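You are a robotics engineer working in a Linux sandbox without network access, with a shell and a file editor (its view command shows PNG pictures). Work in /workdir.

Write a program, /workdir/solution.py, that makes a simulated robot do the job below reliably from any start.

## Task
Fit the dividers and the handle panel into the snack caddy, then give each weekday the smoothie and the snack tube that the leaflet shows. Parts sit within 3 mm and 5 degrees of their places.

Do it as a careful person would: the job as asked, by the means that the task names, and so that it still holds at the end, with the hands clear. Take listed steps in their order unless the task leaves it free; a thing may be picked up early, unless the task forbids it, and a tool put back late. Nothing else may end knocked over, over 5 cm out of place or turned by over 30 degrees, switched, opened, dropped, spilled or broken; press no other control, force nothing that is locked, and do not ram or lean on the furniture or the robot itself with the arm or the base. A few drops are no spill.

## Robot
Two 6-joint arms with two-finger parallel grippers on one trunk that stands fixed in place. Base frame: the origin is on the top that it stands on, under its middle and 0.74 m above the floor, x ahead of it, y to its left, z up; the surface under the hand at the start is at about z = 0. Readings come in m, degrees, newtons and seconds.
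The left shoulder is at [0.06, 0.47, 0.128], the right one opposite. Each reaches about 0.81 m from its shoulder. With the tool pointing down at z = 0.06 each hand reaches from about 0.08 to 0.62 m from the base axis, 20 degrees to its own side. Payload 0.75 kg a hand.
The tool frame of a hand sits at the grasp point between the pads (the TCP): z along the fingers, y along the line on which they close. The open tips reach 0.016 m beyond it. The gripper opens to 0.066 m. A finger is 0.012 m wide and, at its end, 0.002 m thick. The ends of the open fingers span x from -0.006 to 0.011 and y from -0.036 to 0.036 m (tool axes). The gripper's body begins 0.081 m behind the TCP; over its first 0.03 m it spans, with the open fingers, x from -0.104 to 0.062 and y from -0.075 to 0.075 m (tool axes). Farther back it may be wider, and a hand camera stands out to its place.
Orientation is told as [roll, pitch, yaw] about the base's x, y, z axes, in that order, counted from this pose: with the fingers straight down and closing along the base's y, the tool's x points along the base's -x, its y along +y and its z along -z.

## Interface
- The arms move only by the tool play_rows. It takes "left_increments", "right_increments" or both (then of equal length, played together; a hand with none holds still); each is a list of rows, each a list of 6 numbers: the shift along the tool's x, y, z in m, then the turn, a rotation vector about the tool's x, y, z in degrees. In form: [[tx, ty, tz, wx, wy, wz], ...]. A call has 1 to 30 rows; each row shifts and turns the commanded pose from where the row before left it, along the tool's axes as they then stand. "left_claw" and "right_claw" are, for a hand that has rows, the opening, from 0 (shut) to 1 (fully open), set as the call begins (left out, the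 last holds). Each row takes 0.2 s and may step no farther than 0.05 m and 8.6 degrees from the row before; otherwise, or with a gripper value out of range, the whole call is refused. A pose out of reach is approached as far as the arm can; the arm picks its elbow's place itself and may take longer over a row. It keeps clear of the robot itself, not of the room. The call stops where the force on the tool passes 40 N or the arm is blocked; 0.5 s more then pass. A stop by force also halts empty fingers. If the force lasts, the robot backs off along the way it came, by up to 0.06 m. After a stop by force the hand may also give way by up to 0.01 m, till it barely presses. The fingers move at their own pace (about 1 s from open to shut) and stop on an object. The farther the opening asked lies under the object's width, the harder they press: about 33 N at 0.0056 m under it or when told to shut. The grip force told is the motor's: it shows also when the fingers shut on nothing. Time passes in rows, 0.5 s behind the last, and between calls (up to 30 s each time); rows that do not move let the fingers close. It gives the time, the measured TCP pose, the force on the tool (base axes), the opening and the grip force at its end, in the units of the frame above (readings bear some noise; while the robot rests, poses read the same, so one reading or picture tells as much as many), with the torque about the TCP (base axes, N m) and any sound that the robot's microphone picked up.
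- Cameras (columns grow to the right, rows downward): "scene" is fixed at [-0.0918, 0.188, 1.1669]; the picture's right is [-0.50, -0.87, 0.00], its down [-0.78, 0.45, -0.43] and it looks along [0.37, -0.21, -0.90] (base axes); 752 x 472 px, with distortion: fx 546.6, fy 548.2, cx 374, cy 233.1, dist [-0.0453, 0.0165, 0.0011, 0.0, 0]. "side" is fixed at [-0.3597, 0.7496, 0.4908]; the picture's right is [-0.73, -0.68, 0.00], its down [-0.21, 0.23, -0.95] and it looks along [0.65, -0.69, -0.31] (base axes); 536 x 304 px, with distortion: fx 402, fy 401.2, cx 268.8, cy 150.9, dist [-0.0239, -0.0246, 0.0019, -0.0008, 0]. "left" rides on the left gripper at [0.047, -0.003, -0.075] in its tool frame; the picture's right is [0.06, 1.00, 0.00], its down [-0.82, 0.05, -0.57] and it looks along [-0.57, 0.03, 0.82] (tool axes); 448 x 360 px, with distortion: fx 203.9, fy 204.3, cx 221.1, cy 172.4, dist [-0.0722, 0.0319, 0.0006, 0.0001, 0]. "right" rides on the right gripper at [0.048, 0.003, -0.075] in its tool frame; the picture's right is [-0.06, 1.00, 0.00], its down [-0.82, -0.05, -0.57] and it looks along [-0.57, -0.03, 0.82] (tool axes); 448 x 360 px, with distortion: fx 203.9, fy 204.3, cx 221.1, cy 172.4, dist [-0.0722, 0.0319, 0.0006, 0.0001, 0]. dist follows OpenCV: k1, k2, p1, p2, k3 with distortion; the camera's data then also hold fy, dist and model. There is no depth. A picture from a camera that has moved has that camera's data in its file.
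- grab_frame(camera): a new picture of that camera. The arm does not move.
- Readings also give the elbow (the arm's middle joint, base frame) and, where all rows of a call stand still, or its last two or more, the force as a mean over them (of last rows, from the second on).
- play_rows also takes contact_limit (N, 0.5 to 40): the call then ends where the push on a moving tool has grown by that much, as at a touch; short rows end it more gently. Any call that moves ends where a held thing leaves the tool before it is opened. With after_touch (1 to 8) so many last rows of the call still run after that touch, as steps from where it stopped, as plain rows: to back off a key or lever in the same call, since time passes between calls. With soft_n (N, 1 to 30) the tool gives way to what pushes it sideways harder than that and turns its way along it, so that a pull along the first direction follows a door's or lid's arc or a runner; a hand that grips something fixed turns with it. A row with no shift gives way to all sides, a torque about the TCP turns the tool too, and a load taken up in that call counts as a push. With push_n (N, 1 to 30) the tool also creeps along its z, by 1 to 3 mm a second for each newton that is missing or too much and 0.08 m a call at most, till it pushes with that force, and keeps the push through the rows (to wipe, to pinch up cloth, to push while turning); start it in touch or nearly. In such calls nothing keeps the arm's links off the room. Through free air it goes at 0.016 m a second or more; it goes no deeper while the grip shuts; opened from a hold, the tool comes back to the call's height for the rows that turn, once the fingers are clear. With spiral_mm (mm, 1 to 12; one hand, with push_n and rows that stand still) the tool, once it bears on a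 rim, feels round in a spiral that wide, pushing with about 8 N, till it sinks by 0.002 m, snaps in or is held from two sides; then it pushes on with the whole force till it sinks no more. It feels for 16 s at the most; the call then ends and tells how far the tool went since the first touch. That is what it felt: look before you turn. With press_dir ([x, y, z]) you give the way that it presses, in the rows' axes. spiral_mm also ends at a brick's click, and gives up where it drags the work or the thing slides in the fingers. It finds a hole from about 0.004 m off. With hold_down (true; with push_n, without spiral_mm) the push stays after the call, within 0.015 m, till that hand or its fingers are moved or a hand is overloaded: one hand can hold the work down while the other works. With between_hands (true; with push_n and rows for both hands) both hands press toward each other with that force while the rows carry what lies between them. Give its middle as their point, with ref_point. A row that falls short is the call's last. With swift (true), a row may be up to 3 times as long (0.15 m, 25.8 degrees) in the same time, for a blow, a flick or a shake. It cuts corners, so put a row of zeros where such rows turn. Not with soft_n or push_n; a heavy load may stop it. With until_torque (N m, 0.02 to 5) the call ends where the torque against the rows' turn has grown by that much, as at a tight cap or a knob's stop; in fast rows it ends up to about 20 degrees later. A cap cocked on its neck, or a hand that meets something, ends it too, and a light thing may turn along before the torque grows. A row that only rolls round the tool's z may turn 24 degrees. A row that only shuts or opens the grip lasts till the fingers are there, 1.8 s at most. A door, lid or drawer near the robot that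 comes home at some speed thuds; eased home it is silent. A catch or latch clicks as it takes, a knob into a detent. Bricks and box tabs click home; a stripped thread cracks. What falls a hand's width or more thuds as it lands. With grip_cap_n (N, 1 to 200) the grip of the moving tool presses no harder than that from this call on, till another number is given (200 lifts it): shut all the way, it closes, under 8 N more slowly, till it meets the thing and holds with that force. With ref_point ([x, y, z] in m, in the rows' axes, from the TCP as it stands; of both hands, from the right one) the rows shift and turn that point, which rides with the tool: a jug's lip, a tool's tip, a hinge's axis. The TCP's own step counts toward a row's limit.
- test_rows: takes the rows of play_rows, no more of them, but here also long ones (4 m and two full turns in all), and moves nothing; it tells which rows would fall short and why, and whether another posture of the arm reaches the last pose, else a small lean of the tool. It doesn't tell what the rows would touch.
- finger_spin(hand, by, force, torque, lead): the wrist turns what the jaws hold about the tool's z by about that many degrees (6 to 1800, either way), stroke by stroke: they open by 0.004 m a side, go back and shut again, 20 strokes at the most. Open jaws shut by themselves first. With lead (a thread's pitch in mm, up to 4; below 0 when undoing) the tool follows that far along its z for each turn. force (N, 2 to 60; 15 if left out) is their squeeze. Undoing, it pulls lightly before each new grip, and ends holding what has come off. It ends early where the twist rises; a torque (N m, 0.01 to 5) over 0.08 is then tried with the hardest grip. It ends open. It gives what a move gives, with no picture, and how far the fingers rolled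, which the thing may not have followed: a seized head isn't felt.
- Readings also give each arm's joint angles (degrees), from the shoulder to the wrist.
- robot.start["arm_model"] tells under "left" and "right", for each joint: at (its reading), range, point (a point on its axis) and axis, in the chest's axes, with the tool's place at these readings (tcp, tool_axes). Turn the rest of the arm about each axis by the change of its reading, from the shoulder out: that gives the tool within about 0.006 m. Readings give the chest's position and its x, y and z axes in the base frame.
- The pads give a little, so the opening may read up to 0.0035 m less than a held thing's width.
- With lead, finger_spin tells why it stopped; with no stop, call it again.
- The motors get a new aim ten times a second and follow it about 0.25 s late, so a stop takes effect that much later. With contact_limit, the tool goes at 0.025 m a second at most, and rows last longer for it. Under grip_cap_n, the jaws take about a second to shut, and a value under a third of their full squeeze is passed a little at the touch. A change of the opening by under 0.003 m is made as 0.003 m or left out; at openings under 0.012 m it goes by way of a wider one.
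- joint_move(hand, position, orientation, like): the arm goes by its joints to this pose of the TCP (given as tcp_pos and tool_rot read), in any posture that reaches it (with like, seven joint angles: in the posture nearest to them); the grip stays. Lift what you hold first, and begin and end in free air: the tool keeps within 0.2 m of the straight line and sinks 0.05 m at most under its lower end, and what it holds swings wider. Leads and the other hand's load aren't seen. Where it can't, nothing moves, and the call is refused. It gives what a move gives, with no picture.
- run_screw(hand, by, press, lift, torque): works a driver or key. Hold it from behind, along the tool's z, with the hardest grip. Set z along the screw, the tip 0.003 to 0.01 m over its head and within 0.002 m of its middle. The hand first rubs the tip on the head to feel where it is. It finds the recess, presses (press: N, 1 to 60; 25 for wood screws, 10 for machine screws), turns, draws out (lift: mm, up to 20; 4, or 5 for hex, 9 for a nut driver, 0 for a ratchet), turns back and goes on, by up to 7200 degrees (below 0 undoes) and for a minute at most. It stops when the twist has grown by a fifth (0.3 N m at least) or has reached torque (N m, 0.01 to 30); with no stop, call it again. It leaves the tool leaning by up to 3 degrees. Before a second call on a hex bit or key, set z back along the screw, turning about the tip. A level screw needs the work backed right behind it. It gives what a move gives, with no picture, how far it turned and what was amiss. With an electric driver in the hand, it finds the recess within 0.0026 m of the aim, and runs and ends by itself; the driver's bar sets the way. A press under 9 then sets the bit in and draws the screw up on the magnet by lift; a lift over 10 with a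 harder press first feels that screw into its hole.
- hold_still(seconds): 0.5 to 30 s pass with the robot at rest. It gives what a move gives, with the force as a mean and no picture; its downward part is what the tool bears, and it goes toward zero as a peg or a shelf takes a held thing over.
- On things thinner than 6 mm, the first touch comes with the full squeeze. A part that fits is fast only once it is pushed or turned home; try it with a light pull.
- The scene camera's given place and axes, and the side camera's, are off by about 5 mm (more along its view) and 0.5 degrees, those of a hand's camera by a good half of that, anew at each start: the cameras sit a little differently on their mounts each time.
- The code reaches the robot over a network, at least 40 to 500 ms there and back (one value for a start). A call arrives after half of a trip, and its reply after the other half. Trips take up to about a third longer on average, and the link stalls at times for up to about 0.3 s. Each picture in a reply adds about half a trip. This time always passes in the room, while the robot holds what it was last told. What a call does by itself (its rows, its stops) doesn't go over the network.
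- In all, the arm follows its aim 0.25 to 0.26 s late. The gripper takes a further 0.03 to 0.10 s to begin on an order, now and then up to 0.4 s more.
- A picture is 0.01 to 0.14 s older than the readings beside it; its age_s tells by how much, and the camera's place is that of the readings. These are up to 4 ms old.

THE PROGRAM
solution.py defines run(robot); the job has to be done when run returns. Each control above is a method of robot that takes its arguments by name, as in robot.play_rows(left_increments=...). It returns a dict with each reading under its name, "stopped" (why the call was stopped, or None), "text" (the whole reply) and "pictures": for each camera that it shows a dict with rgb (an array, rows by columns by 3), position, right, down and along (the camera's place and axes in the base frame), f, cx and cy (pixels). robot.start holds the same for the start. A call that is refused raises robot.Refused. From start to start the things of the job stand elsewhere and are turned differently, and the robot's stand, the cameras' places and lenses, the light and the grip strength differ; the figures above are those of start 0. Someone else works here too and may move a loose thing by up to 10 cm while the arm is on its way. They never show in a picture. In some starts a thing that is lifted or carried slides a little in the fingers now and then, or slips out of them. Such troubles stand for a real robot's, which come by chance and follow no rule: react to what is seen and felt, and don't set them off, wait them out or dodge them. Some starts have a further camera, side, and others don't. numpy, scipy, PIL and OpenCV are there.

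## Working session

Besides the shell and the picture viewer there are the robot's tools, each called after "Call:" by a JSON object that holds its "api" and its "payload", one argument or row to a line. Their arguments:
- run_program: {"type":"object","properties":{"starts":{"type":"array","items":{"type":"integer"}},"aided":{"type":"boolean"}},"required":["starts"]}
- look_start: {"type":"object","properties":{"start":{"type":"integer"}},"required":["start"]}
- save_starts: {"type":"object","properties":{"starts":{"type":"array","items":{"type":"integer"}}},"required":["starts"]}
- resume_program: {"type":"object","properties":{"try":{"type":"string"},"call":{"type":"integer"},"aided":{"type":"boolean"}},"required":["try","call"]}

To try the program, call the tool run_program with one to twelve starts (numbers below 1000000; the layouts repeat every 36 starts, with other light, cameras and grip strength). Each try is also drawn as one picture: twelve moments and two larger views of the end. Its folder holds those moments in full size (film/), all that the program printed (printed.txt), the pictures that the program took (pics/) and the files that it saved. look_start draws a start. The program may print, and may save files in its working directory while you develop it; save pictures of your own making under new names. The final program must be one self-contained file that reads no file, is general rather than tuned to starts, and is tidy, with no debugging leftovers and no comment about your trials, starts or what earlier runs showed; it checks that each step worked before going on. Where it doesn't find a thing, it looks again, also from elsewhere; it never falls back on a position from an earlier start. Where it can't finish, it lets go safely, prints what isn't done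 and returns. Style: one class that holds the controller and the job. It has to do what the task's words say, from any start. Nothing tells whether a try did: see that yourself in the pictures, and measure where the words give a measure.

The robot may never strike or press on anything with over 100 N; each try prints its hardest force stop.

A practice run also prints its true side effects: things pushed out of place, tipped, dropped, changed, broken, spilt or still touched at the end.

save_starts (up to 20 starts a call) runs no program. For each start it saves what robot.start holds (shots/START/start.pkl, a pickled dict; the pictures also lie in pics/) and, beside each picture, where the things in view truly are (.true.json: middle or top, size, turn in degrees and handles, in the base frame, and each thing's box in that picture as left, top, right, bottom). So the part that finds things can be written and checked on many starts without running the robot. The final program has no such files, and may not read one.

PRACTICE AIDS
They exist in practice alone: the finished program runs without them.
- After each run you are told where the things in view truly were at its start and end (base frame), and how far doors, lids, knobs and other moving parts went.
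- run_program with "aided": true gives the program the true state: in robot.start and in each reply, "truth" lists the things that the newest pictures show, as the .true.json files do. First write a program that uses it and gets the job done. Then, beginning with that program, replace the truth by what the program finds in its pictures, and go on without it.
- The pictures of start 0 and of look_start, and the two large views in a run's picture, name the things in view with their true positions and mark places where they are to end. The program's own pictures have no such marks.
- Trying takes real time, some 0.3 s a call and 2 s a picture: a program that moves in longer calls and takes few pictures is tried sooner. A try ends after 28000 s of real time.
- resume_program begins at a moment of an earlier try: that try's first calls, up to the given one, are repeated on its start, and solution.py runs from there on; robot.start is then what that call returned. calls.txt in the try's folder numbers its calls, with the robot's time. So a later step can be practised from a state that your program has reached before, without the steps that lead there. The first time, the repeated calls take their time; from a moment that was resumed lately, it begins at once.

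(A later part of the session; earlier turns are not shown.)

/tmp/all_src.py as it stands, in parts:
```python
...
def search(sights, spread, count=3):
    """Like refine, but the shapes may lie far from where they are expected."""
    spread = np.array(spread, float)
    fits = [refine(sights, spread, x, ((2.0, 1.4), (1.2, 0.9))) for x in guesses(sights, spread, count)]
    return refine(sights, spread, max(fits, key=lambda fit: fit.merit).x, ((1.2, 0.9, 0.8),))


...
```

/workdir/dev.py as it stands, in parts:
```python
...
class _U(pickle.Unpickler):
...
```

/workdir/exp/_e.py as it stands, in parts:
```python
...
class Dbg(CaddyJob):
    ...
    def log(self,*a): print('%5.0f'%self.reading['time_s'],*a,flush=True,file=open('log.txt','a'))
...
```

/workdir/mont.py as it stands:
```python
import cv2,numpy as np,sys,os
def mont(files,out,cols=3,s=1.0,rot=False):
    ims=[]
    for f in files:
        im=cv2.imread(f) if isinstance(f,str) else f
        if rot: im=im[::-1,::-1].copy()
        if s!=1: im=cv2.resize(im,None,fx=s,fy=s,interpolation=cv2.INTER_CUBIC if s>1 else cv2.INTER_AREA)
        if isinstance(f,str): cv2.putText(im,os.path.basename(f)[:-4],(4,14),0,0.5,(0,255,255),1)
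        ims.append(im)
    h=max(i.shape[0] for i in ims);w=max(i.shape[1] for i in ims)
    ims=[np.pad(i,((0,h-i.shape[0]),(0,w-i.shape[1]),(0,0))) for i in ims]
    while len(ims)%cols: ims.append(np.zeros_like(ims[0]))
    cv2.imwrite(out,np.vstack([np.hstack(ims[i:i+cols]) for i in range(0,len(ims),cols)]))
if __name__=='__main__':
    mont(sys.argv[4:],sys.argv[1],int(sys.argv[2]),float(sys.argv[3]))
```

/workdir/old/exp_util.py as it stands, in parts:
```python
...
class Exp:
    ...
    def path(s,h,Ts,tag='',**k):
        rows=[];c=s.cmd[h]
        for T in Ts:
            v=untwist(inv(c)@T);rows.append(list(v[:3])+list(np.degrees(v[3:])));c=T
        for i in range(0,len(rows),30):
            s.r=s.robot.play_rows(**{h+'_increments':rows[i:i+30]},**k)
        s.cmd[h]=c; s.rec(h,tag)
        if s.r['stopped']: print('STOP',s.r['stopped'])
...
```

Call:
{"api": "run_program", "payload": {
  "starts": [13,0,1,7,22,34],
  "aided": true
}}

```text
start 13: the program ran to its end; ended at 897 s after 587 calls; force stops 0; side effects: none; picture: runs/015_start13/film.png
truly, at the start (base frame, m): snack caddy middle [0.239, -0.056, 0.028], turned 63.0 degrees; divider middle [0.293, 0.342, 0.034], turned 0.0 degrees; divider middle [0.293, 0.282, 0.034], turned 0.0 degrees; divider middle [0.293, 0.222, 0.034], turned 0.0 degrees; divider middle [0.293, 0.162, 0.034], turned 0.0 degrees; handle panel middle [0.408, 0.252, 0.072], turned -90.0 degrees; strawberry smoothie middle [0.442, -0.176, 0.05], turned 1.0 degrees; mango smoothie middle [0.333, -0.249, 0.059], turned -96.0 degrees; blueberry smoothie middle [0.423, -0.281, 0.059], turned 130.0 degrees; strawberry smoothie middle [0.424, -0.467, 0.059], turned 82.0 degrees; mango smoothie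 middle [0.435, -0.399, 0.059], turned -152.0 degrees; raisin tube middle [0.085, -0.272, 0.041], turned 167.0 degrees; pistachio tube middle [0.349, -0.382, 0.05], turned 173.0 degrees; apricot tube middle [0.235, -0.404, 0.05], turned -93.0 degrees; cashew tube middle [0.347, -0.319, 0.05], turned 76.0 degrees; almond tube middle [0.172, -0.238, 0.018], turned -87.0 degrees
truly, at the end (base frame, m): snack caddy middle [0.238, -0.056, 0.028], turned 63.0 degrees; divider middle [0.203, -0.122, 0.031], turned -28.0 degrees; divider middle [0.227, -0.078, 0.031], turned -27.0 degrees; divider middle [0.25, -0.034, 0.031], turned -28.0 degrees; divider middle [0.273, 0.01, 0.031], turned -28.0 degrees; handle panel middle [0.238, -0.055, 0.069], turned 63.0 degrees; strawberry smoothie middle [0.237, 0.0, 0.056], turned 123.0 degrees; mango smoothie middle [0.263, 0.047, 0.056], turned -80.0 degrees; blueberry smoothie middle [0.214, -0.043, 0.056], turned -108.0 degrees; strawberry smoothie middle [0.17, -0.131, 0.056], turned 159.0 degrees; mango smoothie middle [0.193, -0.086, 0.056], turned -16.0 degrees; raisin tube middle [0.084, -0.269, 0.041], turned 172.0 degrees; pistachio tube middle [0.239, -0.108, 0.047], turned -110.0 degrees; apricot tube middle [0.263, -0.066, 0.047], turned -138.0 degrees; cashew tube middle [0.284, -0.022, 0.047], turned 49.0 degrees; almond tube middle [0.172, -0.238, 0.018], turned -87.0 degrees
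532 trouble: the right arm has stopped: stopped in row 8 (right hand): the held thing left the tool; the commanded pose is now the measured one
Not done: the rack is nowhere to be seen
BAD 15 raisin tube [-159.7   66.5   -6.5] tilt 0; almond tube [-292.1    2.2  -29.5] tilt 90 worst 4.4

start 0: the program ran to its end; ended at 497 s after 259 calls; force stops 0; side effects: none; picture: runs/015_start0/film.png
truly, at the start (base frame, m): snack caddy middle [0.218, -0.07, 0.028], turned 13.0 degrees; divider middle [0.293, 0.342, 0.034], turned 0.0 degrees; divider middle [0.293, 0.282, 0.034], turned 0.0 degrees; divider middle [0.293, 0.222, 0.034], turned 0.0 degrees; divider middle [0.293, 0.162, 0.034], turned 0.0 degrees; handle panel middle [0.408, 0.252, 0.072], turned -90.0 degrees; strawberry smoothie middle [0.408, -0.315, 0.059], turned -105.0 degrees; mango smoothie middle [0.417, -0.169, 0.05], turned 98.0 degrees; blueberry smoothie middle [0.331, -0.337, 0.059], turned -11.0 degrees; strawberry smoothie middle [0.478, -0.554, 0.02], turned 3.0 degrees; mango smoothie middle [0.408, -0.381, 0.059], turned -69.0 degrees; raisin tube middle [0.171, -0.257, 0.018], turned -91.0 degrees; pistachio tube middle [0.272, -0.426, 0.05], turned -71.0 degrees; apricot tube middle [0.071, -0.334, 0.041], turned 2.0 degrees; cashew tube middle [0.342, -0.241, 0.05], turned 7.0 degrees; almond tube middle [0.432, -0.23, 0.05], turned -101.0 degrees
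truly, at the end (base frame, m): snack caddy middle [0.194, -0.073, 0.028], turned 38.0 degrees; divider middle [0.135, -0.12, 0.031], turned -52.0 degrees; divider middle [0.174, -0.088, 0.031], turned -52.0 degrees; divider middle [0.213, -0.058, 0.031], turned -52.0 degrees; divider middle [0.253, -0.027, 0.031], turned -52.0 degrees; handle panel middle [0.408, 0.253, 0.072], turned -90.0 degrees; strawberry smoothie middle [0.408, -0.315, 0.059], turned -105.0 degrees; mango smoothie middle [0.417, -0.169, 0.05], turned 98.0 degrees; blueberry smoothie middle [0.331, -0.337, 0.059], turned -11.0 degrees; strawberry smoothie middle [0.478, -0.554, 0.02], turned 3.0 degrees; mango smoothie middle [0.408, -0.381, 0.059], turned -69.0 degrees; raisin tube middle [0.171, -0.257, 0.018], turned -91.0 degrees; pistachio tube middle [0.272, -0.426, 0.05], turned -71.0 degrees; apricot tube middle [0.071, -0.334, 0.041], turned 2.0 degrees; cashew tube middle [0.342, -0.241, 0.05], turned 7.0 degrees; almond tube middle [0.432, -0.23, 0.05], turned -101.0 degrees
46 trouble: the caddy is not where it was
259 trouble: a divider does not go down in its grooves
332 trouble: a divider does not go down in its grooves
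403 trouble: a divider does not go down in its grooves
488 trouble: the rack is not where it was
Not done: the rack is not where it was
BAD 15 handle panel [369.3 125.1   3. ] tilt 0; strawberry smoothie [ -30.4 -348.5    2.5] tilt 0; mango smoothie [  16.6 -238.9   -6.5] tilt 0; blueberry smoothie [ -54.6 -318.4    2.5] tilt 0; strawberry smoothie [  27.7 -579.9  -36.5] tilt 90; mango smoothie [  29.  -400.5    2.5] tilt 0; raisin tube [ -31.4 -104.8  -29.5] tilt 90; pistachio tube [-105.9 -300.2    2.5] tilt 0; apricot tube [-257.6 -103.9   -6.5] tilt 0; cashew tube [ -36.8 -197.5    2.5] tilt 0; almond tube [  -9.1 -244.2    2.5] tilt 0 worst 0.8

start 1: the program ran to its end; ended at 680 s after 462 calls; force stops 0; side effects: none; picture: runs/015_start1/film.png
truly, at the start (base frame, m): snack caddy middle [0.267, 0.021, 0.028], turned 170.0 degrees; divider middle [0.293, 0.342, 0.034], turned 0.0 degrees; divider middle [0.293, 0.282, 0.034], turned 0.0 degrees; divider middle [0.293, 0.222, 0.034], turned 0.0 degrees; divider middle [0.293, 0.162, 0.034], turned 0.0 degrees; handle panel middle [0.408, 0.252, 0.072], turned -90.0 degrees; strawberry smoothie middle [0.52, -0.391, 0.02], turned 93.0 degrees; mango smoothie middle [0.435, -0.177, 0.05], turned 99.0 degrees; blueberry smoothie middle [0.408, -0.249, 0.059], turned -87.0 degrees; strawberry smoothie middle [0.29, -0.476, 0.059], turned -28.0 degrees; mango smoothie middle [0.394, -0.401, 0.059], turned -4.0 degrees; raisin tube middle [0.162, -0.259, 0.041], turned -157.0 degrees; pistachio tube middle [0.333, -0.381, 0.05], turned -84.0 degrees; apricot tube middle [0.253, -0.35, 0.05], turned 81.0 degrees; cashew tube middle [0.333, -0.315, 0.05], turned -100.0 degrees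; almond tube middle [0.29, -0.249, 0.05], turned -112.0 degrees
truly, at the end (base frame, m): snack caddy middle [0.265, 0.021, 0.028], turned 170.0 degrees; divider middle [0.192, 0.033, 0.031], turned -100.0 degrees; divider middle [0.241, 0.025, 0.031], turned -100.0 degrees; divider middle [0.29, 0.017, 0.031], turned -100.0 degrees; divider middle [0.339, 0.009, 0.031], turned -100.0 degrees; handle panel middle [0.266, 0.02, 0.069], turned -10.0 degrees; strawberry smoothie middle [0.52, -0.391, 0.02], turned 93.0 degrees; mango smoothie middle [0.435, -0.177, 0.05], turned 99.0 degrees; blueberry smoothie middle [0.262, -0.003, 0.056], turned -39.0 degrees; strawberry smoothie middle [0.29, -0.476, 0.059], turned -28.0 degrees; mango smoothie middle [0.312, -0.01, 0.056], turned 77.0 degrees; raisin tube middle [0.162, -0.259, 0.041], turned -157.0 degrees; pistachio tube middle [0.333, -0.381, 0.05], turned -84.0 degrees; apricot tube middle [0.253, -0.35, 0.05], turned 81.0 degrees; cashew tube middle [0.333, -0.315, 0.05], turned -100.0 degrees; almond tube middle [0.29, -0.249, 0.05], turned -112.0 degrees
324 trouble: a strawberry smoothie is not where it was
Not done: the rack is nowhere to be seen
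BAD 15 strawberry smoothie [-222.7  335.5  -36.5] tilt 90; mango smoothie [-151.8  139.5   -6.5] tilt 0; strawberry smoothie [-10.9 459.1   2.5] tilt 0; raisin tube [152.8 319.6  -6.5] tilt 0; pistachio tube [-86.8 410.1   2.5] tilt 0; apricot tube [-52.6 393.4   2.5] tilt 0; cashew tube [-175.3  345.1    2.5] tilt 0; almond tube [-171.5  287.6    2.5] tilt 0 worst 4.0

start 7: the program ran to its end; ended at 985 s after 559 calls; force stops 0; side effects: none; picture: runs/015_start7/film.png
truly, at the start (base frame, m): snack caddy middle [0.296, -0.058, 0.028], turned -18.0 degrees; divider middle [0.231, 0.334, 0.034], turned 21.0 degrees; divider middle [0.252, 0.278, 0.034], turned 21.0 degrees; divider middle [0.274, 0.222, 0.034], turned 21.0 degrees; divider middle [0.296, 0.167, 0.034], turned 21.0 degrees; handle panel middle [0.37, 0.292, 0.072], turned -69.0 degrees; strawberry smoothie middle [0.408, -0.315, 0.059], turned -105.0 degrees; mango smoothie middle [0.333, -0.249, 0.059], turned -96.0 degrees; blueberry smoothie middle [0.466, -0.153, 0.019], turned 175.0 degrees; strawberry smoothie middle [0.385, -0.451, 0.059], turned -3.0 degrees; mango smoothie middle [0.408, -0.381, 0.059], turned -69.0 degrees; raisin tube middle [0.116, -0.327, 0.041], turned 108.0 degrees; pistachio tube middle [0.296, -0.419, 0.05], turned 9.0 degrees; apricot tube middle [0.17, -0.31, 0.041], turned -9.0 degrees; cashew tube middle [0.333, -0.315, 0.05], turned -100.0 degrees; almond tube middle [0.248, -0.23, 0.05], turned 58.0 degrees
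truly, at the end (base frame, m): snack caddy middle [0.299, -0.061, 0.028], turned -18.0 degrees; divider middle [0.228, -0.038, 0.031], turned -108.0 degrees; divider middle [0.275, -0.053, 0.031], turned -108.0 degrees; divider middle [0.323, -0.069, 0.031], turned -108.0 degrees; divider middle [0.37, -0.085, 0.031], turned -108.0 degrees; handle panel middle [0.299, -0.061, 0.069], turned 162.0 degrees; strawberry smoothie middle [0.21, -0.007, 0.056], turned -63.0 degrees; mango smoothie middle [0.26, -0.023, 0.056], turned -54.0 degrees; blueberry smoothie middle [0.466, -0.153, 0.019], turned 175.0 degrees; strawberry smoothie middle [0.354, -0.051, 0.056], turned 55.0 degrees; mango smoothie middle [0.404, -0.07, 0.056], turned -56.0 degrees; raisin tube middle [0.116, -0.327, 0.041], turned 108.0 degrees; pistachio tube middle [0.245, -0.069, 0.047], turned 36.0 degrees; apricot tube middle [0.295, -0.082, 0.047], turned -133.0 degrees; cashew tube middle [0.337, -0.1, 0.047], turned -27.0 degrees; almond tube middle [0.248, -0.23, 0.05], turned 58.0 degrees
191 trouble: the right arm does not get to its goal
604 trouble: the right arm does not get to its goal
Not done: the rack is nowhere to be seen
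BAD 15 blueberry smoothie [187.3 -61.9 -37.5] tilt 90; raisin tube [   8.2 -283.5   -6.5] tilt 0; almond tube [ -96.3 -150.5    2.5] tilt 0 worst 5.5

start 22: the program ran to its end; ended at 436 s after 230 calls; force stops 0; side effects: caddy handle is still touched; picture: runs/015_start22/film.png
truly, at the start (base frame, m): snack caddy middle [0.234, -0.045, 0.028], turned -124.0 degrees; divider middle [0.293, 0.342, 0.034], turned 0.0 degrees; divider middle [0.293, 0.282, 0.034], turned 0.0 degrees; divider middle [0.293, 0.222, 0.034], turned 0.0 degrees; divider middle [0.293, 0.162, 0.034], turned 0.0 degrees; handle panel middle [0.408, 0.252, 0.072], turned -90.0 degrees; strawberry smoothie middle [0.433, -0.181, 0.05], turned -46.0 degrees; mango smoothie middle [0.304, -0.255, 0.059], turned 136.0 degrees; blueberry smoothie middle [0.37, -0.247, 0.059], turned -14.0 degrees; strawberry smoothie middle [0.438, -0.554, 0.019], turned 2.0 degrees; mango smoothie middle [0.513, -0.295, 0.02], turned -87.0 degrees; raisin tube middle [0.153, -0.31, 0.018], turned 92.0 degrees; pistachio tube middle [0.325, -0.409, 0.05], turned -175.0 degrees; apricot tube middle [0.157, -0.356, 0.018], turned -104.0 degrees; cashew tube middle [0.343, -0.327, 0.05], turned -179.0 degrees; almond tube middle [0.238, -0.248, 0.05], turned -92.0 degrees
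truly, at the end (base frame, m): snack caddy middle [0.225, -0.03, 0.028], turned -126.0 degrees; divider middle [0.181, -0.091, 0.031], turned -36.0 degrees; divider middle [0.21, -0.051, 0.031], turned -36.0 degrees; divider middle [0.239, -0.01, 0.031], turned -36.0 degrees; divider middle [0.269, 0.03, 0.031], turned -36.0 degrees; handle panel middle [0.28, 0.471, 0.242], turned 180.0 degrees; strawberry smoothie middle [0.433, -0.181, 0.05], turned -46.0 degrees; mango smoothie middle [0.304, -0.255, 0.059], turned 136.0 degrees; blueberry smoothie middle [0.37, -0.247, 0.059], turned -14.0 degrees; strawberry smoothie middle [0.438, -0.554, 0.019], turned 2.0 degrees; mango smoothie middle [0.513, -0.295, 0.02], turned -87.0 degrees; raisin tube middle [0.153, -0.31, 0.018], turned 92.0 degrees; pistachio tube middle [0.325, -0.409, 0.05], turned -175.0 degrees; apricot tube middle [0.157, -0.356, 0.018], turned -104.0 degrees; cashew tube middle [0.343, -0.327, 0.05], turned -179.0 degrees; almond tube middle [0.238, -0.248, 0.05], turned -92.0 degrees
333 trouble: a handle panel does not go down in its grooves
Not done: the rack is nowhere to be seen
BAD 15 handle panel [-437.6 -250.   173. ] tilt 23; strawberry smoothie [-50.1 231.   -6.5] tilt 0; mango smoothie [ 35.6 170.2   2.5] tilt 0; blueberry smoothie [ 90.3 218.9   2.5] tilt 0; strawberry smoothie [248.7 454.3 -37.5] tilt 90; mango smoothie [-54.9 362.8 -36.5] tilt 90; raisin tube [368.8 132.3 -29.5] tilt 90; pistachio tube [297.8 329.7   2.5] tilt 0; apricot tube [303.7 162.6 -29.5] tilt 90; cashew tube [120.9 296.    2.5] tilt 0; almond tube [ 68.7 164.7   2.5] tilt 0 worst 0.8

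start 34: the program ran to its end; ended at 84 s after 54 calls; force stops 1, the hardest at 40 N; side effects: none; picture: runs/015_start34/film.png
truly, at the start (base frame, m): snack caddy middle [0.333, -0.042, 0.028], turned -99.0 degrees; divider middle [0.293, 0.342, 0.034], turned 0.0 degrees; divider middle [0.293, 0.282, 0.034], turned 0.0 degrees; divider middle [0.293, 0.222, 0.034], turned 0.0 degrees; divider middle [0.293, 0.162, 0.034], turned 0.0 degrees; handle panel middle [0.408, 0.252, 0.072], turned -90.0 degrees; strawberry smoothie middle [0.442, -0.365, 0.059], turned 177.0 degrees; mango smoothie middle [0.312, -0.239, 0.059], turned -52.0 degrees; blueberry smoothie middle [0.404, -0.223, 0.059], turned 16.0 degrees; strawberry smoothie middle [0.411, -0.547, 0.02], turned -1.0 degrees; mango smoothie middle [0.366, -0.373, 0.059], turned -9.0 degrees; raisin tube middle [0.154, -0.272, 0.041], turned -78.0 degrees; pistachio tube middle [0.297, -0.408, 0.05], turned 154.0 degrees; apricot tube middle [0.09, -0.319, 0.041], turned -149.0 degrees; cashew tube middle [0.316, -0.305, 0.05], turned 178.0 degrees; almond tube middle [0.236, -0.226, 0.05], turned -103.0 degrees
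truly, at the end (base frame, m): snack caddy middle [0.305, -0.039, 0.028], turned -117.0 degrees; divider middle [0.293, 0.342, 0.034], turned 0.0 degrees; divider middle [0.293, 0.282, 0.034], turned 0.0 degrees; divider middle [0.293, 0.222, 0.034], turned 0.0 degrees; divider middle [0.293, 0.162, 0.034], turned 0.0 degrees; handle panel middle [0.408, 0.252, 0.072], turned -90.0 degrees; strawberry smoothie middle [0.442, -0.365, 0.059], turned 177.0 degrees; mango smoothie middle [0.312, -0.239, 0.059], turned -52.0 degrees; blueberry smoothie middle [0.404, -0.223, 0.059], turned 16.0 degrees; strawberry smoothie middle [0.411, -0.547, 0.02], turned -1.0 degrees; mango smoothie middle [0.366, -0.373, 0.059], turned -9.0 degrees; raisin tube middle [0.154, -0.272, 0.041], turned -78.0 degrees; pistachio tube middle [0.297, -0.408, 0.05], turned 154.0 degrees; apricot tube middle [0.09, -0.319, 0.041], turned -149.0 degrees; cashew tube middle [0.316, -0.305, 0.05], turned 178.0 degrees; almond tube middle [0.236, -0.226, 0.05], turned -103.0 degrees
65 trouble: the right arm has stopped: stopped in row 3 (right hand): the arm was blocked (hand on the other arm); the commanded pose is now the measured one
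Not done: it found no way there; nothing moved
on.py", line 1296, in travel
    self.anchor(hand)
    ~~~~~~~~~~~^^^^^^
  File "solution.py", line 1206, in anchor
    self.take(self.robot.joint_move(hand=hand, position=T[:3, 3].tolist(), orientation=turn.tolist(), like=like.tolist()))
              ~~~~~~~~~~~~~~~~~~~~~^^^^^^^^^^^^^^^^^^^^^^^^^^^^^^^^^^^^^^^^^^^^^^^^^^^^^^^^^^^^^^^^^^^^^^^^^^^^^^^^^^^^^^
           ~~~~~~~~~~~~^^
Refused: it found no way there; nothing moved

BAD 15 divider [-259.  -183.7    3. ] tilt 0; divider [-205.6 -156.4    3. ] tilt 0; divider [-152.1 -129.2    3. ] tilt 0; divider [ -98.6 -101.9    3. ] tilt 0; handle panel [-306.   -40.3    3. ] tilt 0; strawberry smoothie [178.3 244.1   2.5] tilt 0; mango smoothie [75.  71.   2.5] tilt 0; blueberry smoothie [119.  145.7   2.5] tilt 0; strawberry smoothie [354.5 299.1 -36.5] tilt 90; mango smoothie [169.9 180.    2.5] tilt 0; raisin tube [376.2  -2.8  -6.5] tilt 0; pistachio tube [382.4 186.4   2.5] tilt 0; apricot tube [347.1 -38.4  -6.5] tilt 0; cashew tube [182.  156.6   2.5] tilt 0; almond tube [97.9 49.4  2.5] tilt 0 worst 0.0
```

```bash
cd /workdir; cat > lg.sh <<'E'
#!/bin/bash
# lg.sh run from to [all]
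awk -v a=$2 -v b=$3 '$1>=a && $1<=b' /workdir/runs/$1/log.txt | if [ -z "$4" ]; then grep -v -E '^ *[0-9]+     (obs [0-9]+ [a-z ]+ e[0-9]+  |go|grip)'; else cat; fi | sed -E 's/ +/ /g; s/\[ /[/g; s/ \]/]/g' | cut -c1-150
E
chmod +x lg.sh; echo "== 0"; ./lg.sh 015_start0 20 50 all | tail -22; ./lg.sh 015_start0 50 275; echo "== 34"; ./lg.sh 015_start34 20 66 | tail; ./lg.sh 015_start34 56 66 all
```

```text
== 0
 23 go right 14 [300. -470. 300.] miss [-0.7 -0.8 1.1] [0.2 -0.2 -0.1] F [3.3, 1.1, 1.7] o66.0
 23 survey 12 scene blu:new[334. -339.] man:new[410. -382.] str:new[411. -317.] str_:new[479. -503.] man:new[419. -171.] apr:new[73. -335.] pis:new[27
 29 go right 15 [241. -189. 186.] miss [0.2 -1.2 2.1] [0.3 -0.1 -0.1] F [0.5, 1.1, 2.6] o66.0
 29 obs 13 right e66 0.81/351 [-2.4 1.7 2.7] [0. 0.2 0.3]
 29 strip -1.0 0.89022315
 29 STEP assemble cpu 6
 29 DRAG right [0. 30.] -10.0
 35 go right 23 [231. -124. 98.] miss [-1.8 0.1 -0.6] [-0.4 -0.2 -0.1] F [0.6, 0.5, 1.5] o28.0
 35 obs 14 right e66 0.55/191 [-4.6 -12.4 2.5] [-0.7 0.3 -0.4]
 37 go right 2 [233. -128. 83.] miss [-0.4 -0.6 -1.7] [0.3 0.1 -0.] F [3.0, 5.9, 0.1] o28.0
 38 go right 1 [233. -128. 83.] miss [-0.3 -1.1 -1.6] [0.2 0.4 0.3] F [-0.8, 0.0, -2.3] o28.0
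 39 go right 3 [233. -128. 48.] miss [0.3 2.2 0.8] [-0.2 -0.1 0.] F [0.4, 0.6, 1.5] o28.0
 41 grip right [0] -> 0.0086 32.8
 43 go right 6 [216. -91. 47.] miss [16. -11.3 -2.3] [1.4 -0.6 0.4] F [4.1, -11.8, 3.0] o11.5
 44 grip right [0.03] -> 0.0277 0.3
 46 go right 4 [220. -95. 96.] miss [-0.3 -0.3 -2.9] [0.5 0. -0.1] F [0.8, 0.3, -2.7] o27.5
 46 obs 15 right e66 FAILED 0.35/130 [0. 0. 0.] [0. 0. 0.]
 46 TROUBLE RuntimeError('the caddy is not where it was')
 47 grip left [0.07] -> 0.066 0.1
 48 grip right [0.04] -> 0.0355 0.0
 54 find caddy 16 True [168.8 -65.] 17.2
 54 find rack 17 True [298.2 250.3] 0.0
 54 STEP assemble cpu 9
 54 DRAG right [-15. 15.] 20.0
 72 dragged, off [-6.1 0.5] -0.2
 77 PICK divider 10
 91 SEAT 75.0
 110 heights [40.9 41.7] off [1.5 -0.1] [-0. -0.4 0.]
 113 heights [-0.1 -0.1] off [1.6 -0.] [0. 0. 0.1]
 120 PICK divider 10
 134 SEAT 25.0
 152 heights [41. 40.] off [-1.1 0.7] [0. 0.6 0.2]
 156 heights [-0.6 -3.2] off [-1.4 1.5] [0.1 1.4 0.3]
 161 PICK divider 10
 174 SEAT -25.0
 191 heights [38.5 38.8] off [-0.4 0.8] [0.3 -0.2 0.2]
 194 heights [0.4 -0.2] off [0.7 0.2] [-0.1 0.4 -0.1]
 206 PICK divider 10
 222 SEAT -75.0
 241 heights [37.8 37.6] off [-0.4 0.7] [0.2 0.1 -0.2]
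 245 obs 55 right e36 FAILED 0.67/4 [0. 0. 0.] [0. 0. 0.]
 245 heights [-0.5 -0.4] off [0.5 -0.3] [0.1 -0. -0.4]
 249 obs 56 right e36 FAILED 0.94/5 [0. 0. 0.] [0. 0. 0.]
 249 heights [-0.7 -0.4] off [0.5 -0.3] [-0.2 -0.1 -0.4]
 254 obs 57 right e36 FAILED 0.82/5 [0. 0. 0.] [0. 0. 0.]
 254 heights [-0.5 -0.1] off [0.3 -0.2] [-0.1 -0.2 0.2]
 259 TROUBLE RuntimeError('a divider does not go down in its grooves')
 275 find caddy 58 True [194.2 -61.8] 34.2
 275 find rack 59 False [298.6 252.5] -0.6
== 34
 23 survey 12 scene blu:new[409. -224.] man:new[371. -374.] str_:new[417. -497.] str:new[450. -370.] man:new[317. -240.] apr:new[95. -321.] pis:new[30
 30 strip 1.0 0.8585262
 30 STEP assemble cpu 6
 30 DRAG left [-30. 0.] -20.0
 56 dragged, off [17.7 -6.5] 2.2
 65 TROUBLE RuntimeError('the right arm has stopped: stopped in row 3 (right hand): the arm was blocked (hand on the other arm); the commanded pose is
 56 go left 4 [258. -12. 95.] miss [0.4 0.5 -2.5] [0.2 0.1 -0.] F [-0.1, 0.6, -2.8] o27.5
 56 obs 15 left e66 0.49/187 [3.9 6.6 -8.4] [-2. 0.4 0.6]
 56 dragged, off [17.7 -6.5] 2.2
 62 go right 20 [221. -59. 219.] miss [51.7 -35.1 11.] [6.5 -0.7 6.3] F [8.7, -28.6, 8.8] ADRIFT o61.2
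 65 go right 2 [221. -59. 219.] miss [54.5 -35.1 9.] [7. -0.8 6.6] F [1.2, 0.1, 1.8] ADRIFT o65.3
 65 TROUBLE RuntimeError('the right arm has stopped: stopped in row 3 (right hand): the arm was blocked (hand on the other arm); the commanded pose is
 66 grip left [0.04] -> 0.0356 0.1
```

```bash
cd /workdir; echo "== 22"; ./lg.sh 015_start22 300 335 all | tail -22;  echo "== 7";  ./lg.sh 015_start7 175 192 all; ./lg.sh 015_start7 585 605 all; echo "== 1"; ./lg.sh 015_start1 314 325 all; echo "== 13"; ./lg.sh 015_start13 505 533 all
```

```text
== 22
 313 go left 16 [227. -43. 171.] miss [-1. 0.6 0.5] [0. -0. -0.1] F [0.6, -2.2, -2.1] o5.3
 313 obs 72 right e210 0.68/210 [-0.2 0. -0.] [0.1 0. 0.]
 313 obs 72 right e114 0.58/140 [-0.9 0.1 -1.1] [0.2 0.5 -0.4]
 313 heights [40.4 38.3] off [-0.5 -1.2] [0.1 0.5 -0.4]
 317 go left 11 [227. -42. 129.] miss [1.2 -0.2 1.7] [-0.1 -0.2 0.1] F [0.8, -2.0, 3.9] o5.3
 317 obs 73 right e210 0.62/206 [-0.2 -0.2 0.] [0. 0. -0.2]
 317 obs 73 right e114 0.55/104 [3. 8. 4.6] [1.3 0.8 1.]
 317 heights [5.4 3.3] off [3.5 9.4] [1.3 0.5 1.4]
 317 heights [5.4 3.3] off [3.5 9.4] [1.3 0.5 1.4]
 322 go left 16 [229. -39. 125.] miss [2.1 -1.2 8.] [-0.8 -0.9 -0.1] F [3.0, -0.8, 8.4] o5.3
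 322 obs 74 right e210 0.63/195 [-3.8 -5.1 0.] [0. -0. -0.7]
 322 obs 74 right e114 0.56/103 [-2.3 -0.8 -0.3] [-0.2 1.2 0.1]
 322 heights [4.4 2.7] off [3. 7.6] [0.3 0.4 1.2]
 322 heights [4.4 2.7] off [3. 7.6] [0.3 0.4 1.2]
 327 go left 16 [227. -33. 125.] miss [1.5 -0.6 7.3] [-0.8 -0.9 0.] F [1.4, 1.0, 7.6] o5.3
 327 obs 75 right e210 0.63/192 [-3.4 -4.6 0.] [0. -0. -0.9]
 327 obs 75 right e114 0.55/95 [0.1 0. -1.1] [0.3 -1.3 -0.7]
 327 heights [-2.6 6.5] off [4.4 6.2] [0.8 -2.1 0.5]
 327 heights [-2.6 6.5] off [4.4 6.2] [0.8 -2.1 0.5]
 333 go left 16 [224. -30. 126.] miss [2.8 -0.3 5.6] [-0.8 -0.8 -0.1] F [3.6, -0.2, 8.2] o5.3
 333 TROUBLE RuntimeError('a handle panel does not go down in its grooves')
 334 grip right [0.07] -> 0.066 0.0
== 7
 178 go right 28 [330. -154. 219.] miss [1.8 -3.1 -0.3] [0.5 0.3 0.5] F [-5.1, -2.4, -2.5] ADRIFT o65.9
 191 go right 44 [330. -154. 219.] miss [-0.1 -2.2 -2.1] [0.2 0.4 103.8] F [-1.0, -1.0, -0.8] ADRIFT o65.9
 191 TROUBLE RuntimeError('the right arm does not get to its goal')
 192 grip left [0.03] -> 0.0281 0.0
 585 go right 5 [339. -99. 137.] miss [0.3 -0.8 0.4] [0.1 0.1 -0.1] F [0.3, 0.2, -4.1] o42.1
 585 MOVE raisin tube right 20 gaps [10.6 8.7] cell
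 594 go right 36 [122. -329. 145.] miss [-1.7 -1.3 0.1] [0.5 0.1 -0.] F [2.0, 3.2, 1.0] ADRIFT o53.8
 597 go right 7 [136. -277. 197.] miss [-1. -0.3 -4.4] [0.3 -0.3 -0.2] F [-1.3, -2.6, -3.0] ADRIFT o53.8
 604 go right 52 [122. -329. 145.] miss [213.4 138.3 194.6] [43. 137.7 68.] F [-3.8, -2.2, -0.4] ADRIFT o53.8
 604 TROUBLE RuntimeError('the right arm does not get to its goal')
== 1
 315 go right 4 [307. -7. 117.] miss [0.9 -0.2 1.3] [0.3 -0.3 0.2] F [0.4, -0.1, 1.2] o27.3
 316 go right 3 [307. -7. 109.] miss [1. -0. 1.7] [0.1 -0.2 0.] F [0.4, 0.8, 1.4] o27.3
 317 grip right [0.03 14.] -> 0.0322 0.0
 319 go right 5 [308. -6. 161.] miss [-1.2 -0.1 0.6] [-0.1 -0.2 -0.2] F [-0.2, -0.2, -4.1] o32.2
 319 MOVE strawberry smoothie right 10 gaps [22. 10.1] cell
 324 go right 15 [407. -244. 175.] miss [3. -0.7 -1.5] [0.1 0.1 0.2] F [-0.9, -1.1, -0.1] o44.3
 324 survey 70 right str_:3 man:3 unknown []
 324 TROUBLE RuntimeError('a strawberry smoothie is not where it was')
 325 grip left [0.03] -> 0.0282 0.1
== 13
 506 go right 1 [287. -22. 146.] miss [0. 0.2 1.3] [-0.2 0.2 0.3] F [6.5, 8.9, 1.3] o36.0
 506 obs 98 right e324 0.68/428 [-0.6 -0. 0.3] [0.2 0.1 -0.1]
 506 obs 98 right e54 0.80/66 [0.2 0.2 0.] [0.2 -0.2 0.]
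 506 foot [0.5 0.2 57.1] tilt 0.2
 508 go right 6 [288. -23. 125.] miss [-0.1 0.2 -0.5] [-0.2 0.1 0.] F [0.9, 1.7, 1.4] o36.0
 508 obs 99 right e324 0.73/438 [-1.5 -0.2 0.8] [0.1 0.4 0.]
 508 obs 99 right e54 0.85/69 [0. 0.2 0.] [0.1 -0. 0.]
 508 foot [0.5 0.7 34.2] tilt 0.4
 510 go right 4 [289. -22. 98.] miss [-0.7 -0.7 -0.9] [0. -0.1 -0.4] F [-0.2, 1.9, 1.2] o36.0
 512 go right 2 [289. -22. 90.] miss [-1.5 -0.7 -0.2] [-0.2 0. -0.1] F [0.1, 0.3, 1.7] o36.0
 513 grip right [0.04 14.] -> 0.042 0.0
 515 go right 5 [287. -24. 138.] miss [-1. -1. 0.7] [-0.2 -0.1 0.1] F [0.5, 0.1, -2.2] o42.0
 515 MOVE raisin tube right -20 gaps [22. 8.7] cell
 521 go right 26 [82. -267. 144.] miss [-0.3 -2.2 -0.3] [0.2 -0.2 0.1] F [0.9, 0.6, 1.9] o54.0
 521 survey 100 right rai:3 unknown []
 521 obs 100 right e48 0.97/46 [0. -0. -0.] [-0. -0. 0.]
 523 go right 3 [84. -268. 114.] miss [0.3 -0.7 -0.4] [-0.1 0.1 -0.3] F [-1.5, 0.6, 1.2] o54.0
 523 obs 101 right e48 0.97/46 [0.1 0. -0.3] [0. 0. -0.]
 524 go right 1 [84. -268. 108.] miss [0.9 1.1 -0.2] [0. -0.1 -0.3] F [1.4, 0.8, 2.2] o54.0
 526 go right 3 [84. -268. 84.] miss [0.3 -0.7 0.2] [-0.1 0. -0.1] F [1.5, -0.3, 2.6] o54.0
 528 grip right [0 14] -> 0.036 12.9
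 529 go right 4 [84. -270. 112.] miss [-0.4 0.4 0.6] [-0.2 -0.1 0.3] F [0.5, 0.3, -3.4] o36.0
 532 go right 32 [218. -159. 154.] miss [-133.2 -110.3 113.7] [56.5 0.2 -152.4] F [0.1, 1.0, 0.9] ADRIFT o0.0
 532 TROUBLE RuntimeError('the right arm has stopped: stopped in row 8 (right hand): the held thing left the tool; the commanded pose is now the measu
 533 grip left [0.03] -> 0.0282 0.0
```

```bash
cd /workdir; cat > t29.py <<'E'
# caddy fits: score against the error of the estimate (taken from the next snapshot's state)
from dev import *
import dev,re
for run in sys.argv[1:]:
    L=[l for l in open(f'runs/{run}/log.txt') if ' obs ' in l]
    rows=[];last=None
    for n in range(1,400):
        f=f'runs/{run}/s{n:03d}.pkl'
        if not os.path.exists(f): break
        d=dev._U(open(f,'rb')).load();c=[t for t in d['truth'] or [] if 'caddy' in t['name']]
        if not c: continue
        now=np.r_[c[0]['centre'][:2],c[0]['yaw']]
        if last is not None and np.linalg.norm((now-last)*[1,1,.002])>0.008: rows.append('n%d t%d moved %s'%(n,d['reading']['time_s'],((now-last)*[1e3,1e3,1]).round()))
        last=now
    sc=[(float(m[3]),int(m[4]),int(m[1]),m[2]) for l in L for m in [re.search(r'obs (\d+) (\w+) +e(?:66|102|138|174|210|3\d\d) +(?:FAILED )?([\d.]+)/(\d+)',l)] if m and m[2]!='scene']
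    a=np.array([s[0] for s in sc]);print(run,rows,'\n   scores',np.percentile(a,[5,25,50,90]).round(2),'low',sorted(sc)[:5])
E
python3 t29.py 014_start2 015_start0 015_start1 015_start7 015_start13 015_start22 015_start34; grep -o ' e[0-9]* ' runs/014_start2/log.txt | sort | uniq -c | tr '\n' ' '
```

```text
014_start2 [] 
   scores [0.65 0.7  0.76 0.81] low [(0.63, 353, 38, 'left'), (0.64, 329, 47, 'left'), (0.64, 344, 45, 'left'), (0.64, 355, 36, 'left'), (0.67, 263, 102, 'right')]
015_start0 ['n14 t34 moved [-50. -22.  -1.]', 'n15 t45 moved [-5. 29.  5.]', 'n19 t72 moved [27. 11. 15.]'] 
   scores [0.65 0.74 0.75 0.82] low [(0.35, 130, 15, 'right'), (0.55, 191, 14, 'right'), (0.65, 165, 24, 'left'), (0.65, 179, 26, 'left'), (0.65, 287, 35, 'left')]
015_start1 [] 
   scores [0.68 0.71 0.73 0.77] low [(0.67, 378, 45, 'left'), (0.68, 217, 37, 'right'), (0.68, 220, 39, 'right'), (0.68, 375, 47, 'left'), (0.68, 449, 64, 'right')]
015_start7 [] 
   scores [0.66 0.7  0.72 0.79] low [(0.61, 228, 81, 'right'), (0.63, 414, 84, 'right'), (0.66, 262, 79, 'right'), (0.66, 459, 70, 'right'), (0.67, 238, 80, 'right')]
015_start13 [] 
   scores [0.64 0.68 0.72 0.76] low [(0.59, 332, 87, 'right'), (0.6, 346, 88, 'right'), (0.6, 395, 89, 'right'), (0.64, 297, 92, 'right'), (0.64, 424, 97, 'right')]
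015_start22 [] 
   scores [0.61 0.63 0.66 0.69] low [(0.59, 164, 46, 'right'), (0.6, 129, 49, 'right'), (0.61, 165, 44, 'right'), (0.61, 165, 48, 'right'), (0.61, 332, 27, 'left')]
015_start34 ['n15 t56 moved [-28.   3. -18.]'] 
   scores [0.51 0.6  0.72 0.74] low [(0.49, 187, 15, 'left'), (0.72, 295, 14, 'left'), (0.74, 281, 13, 'right')]
      7  e102       25  e104        6  e114        2  e118        7  e138        2  e154        7  e174        2  e190        7  e210        2  e226        3  e262       30  e324       24  e36        3  e4        8  e48       17  e54        2  e6        9  e66        3  e8  
```

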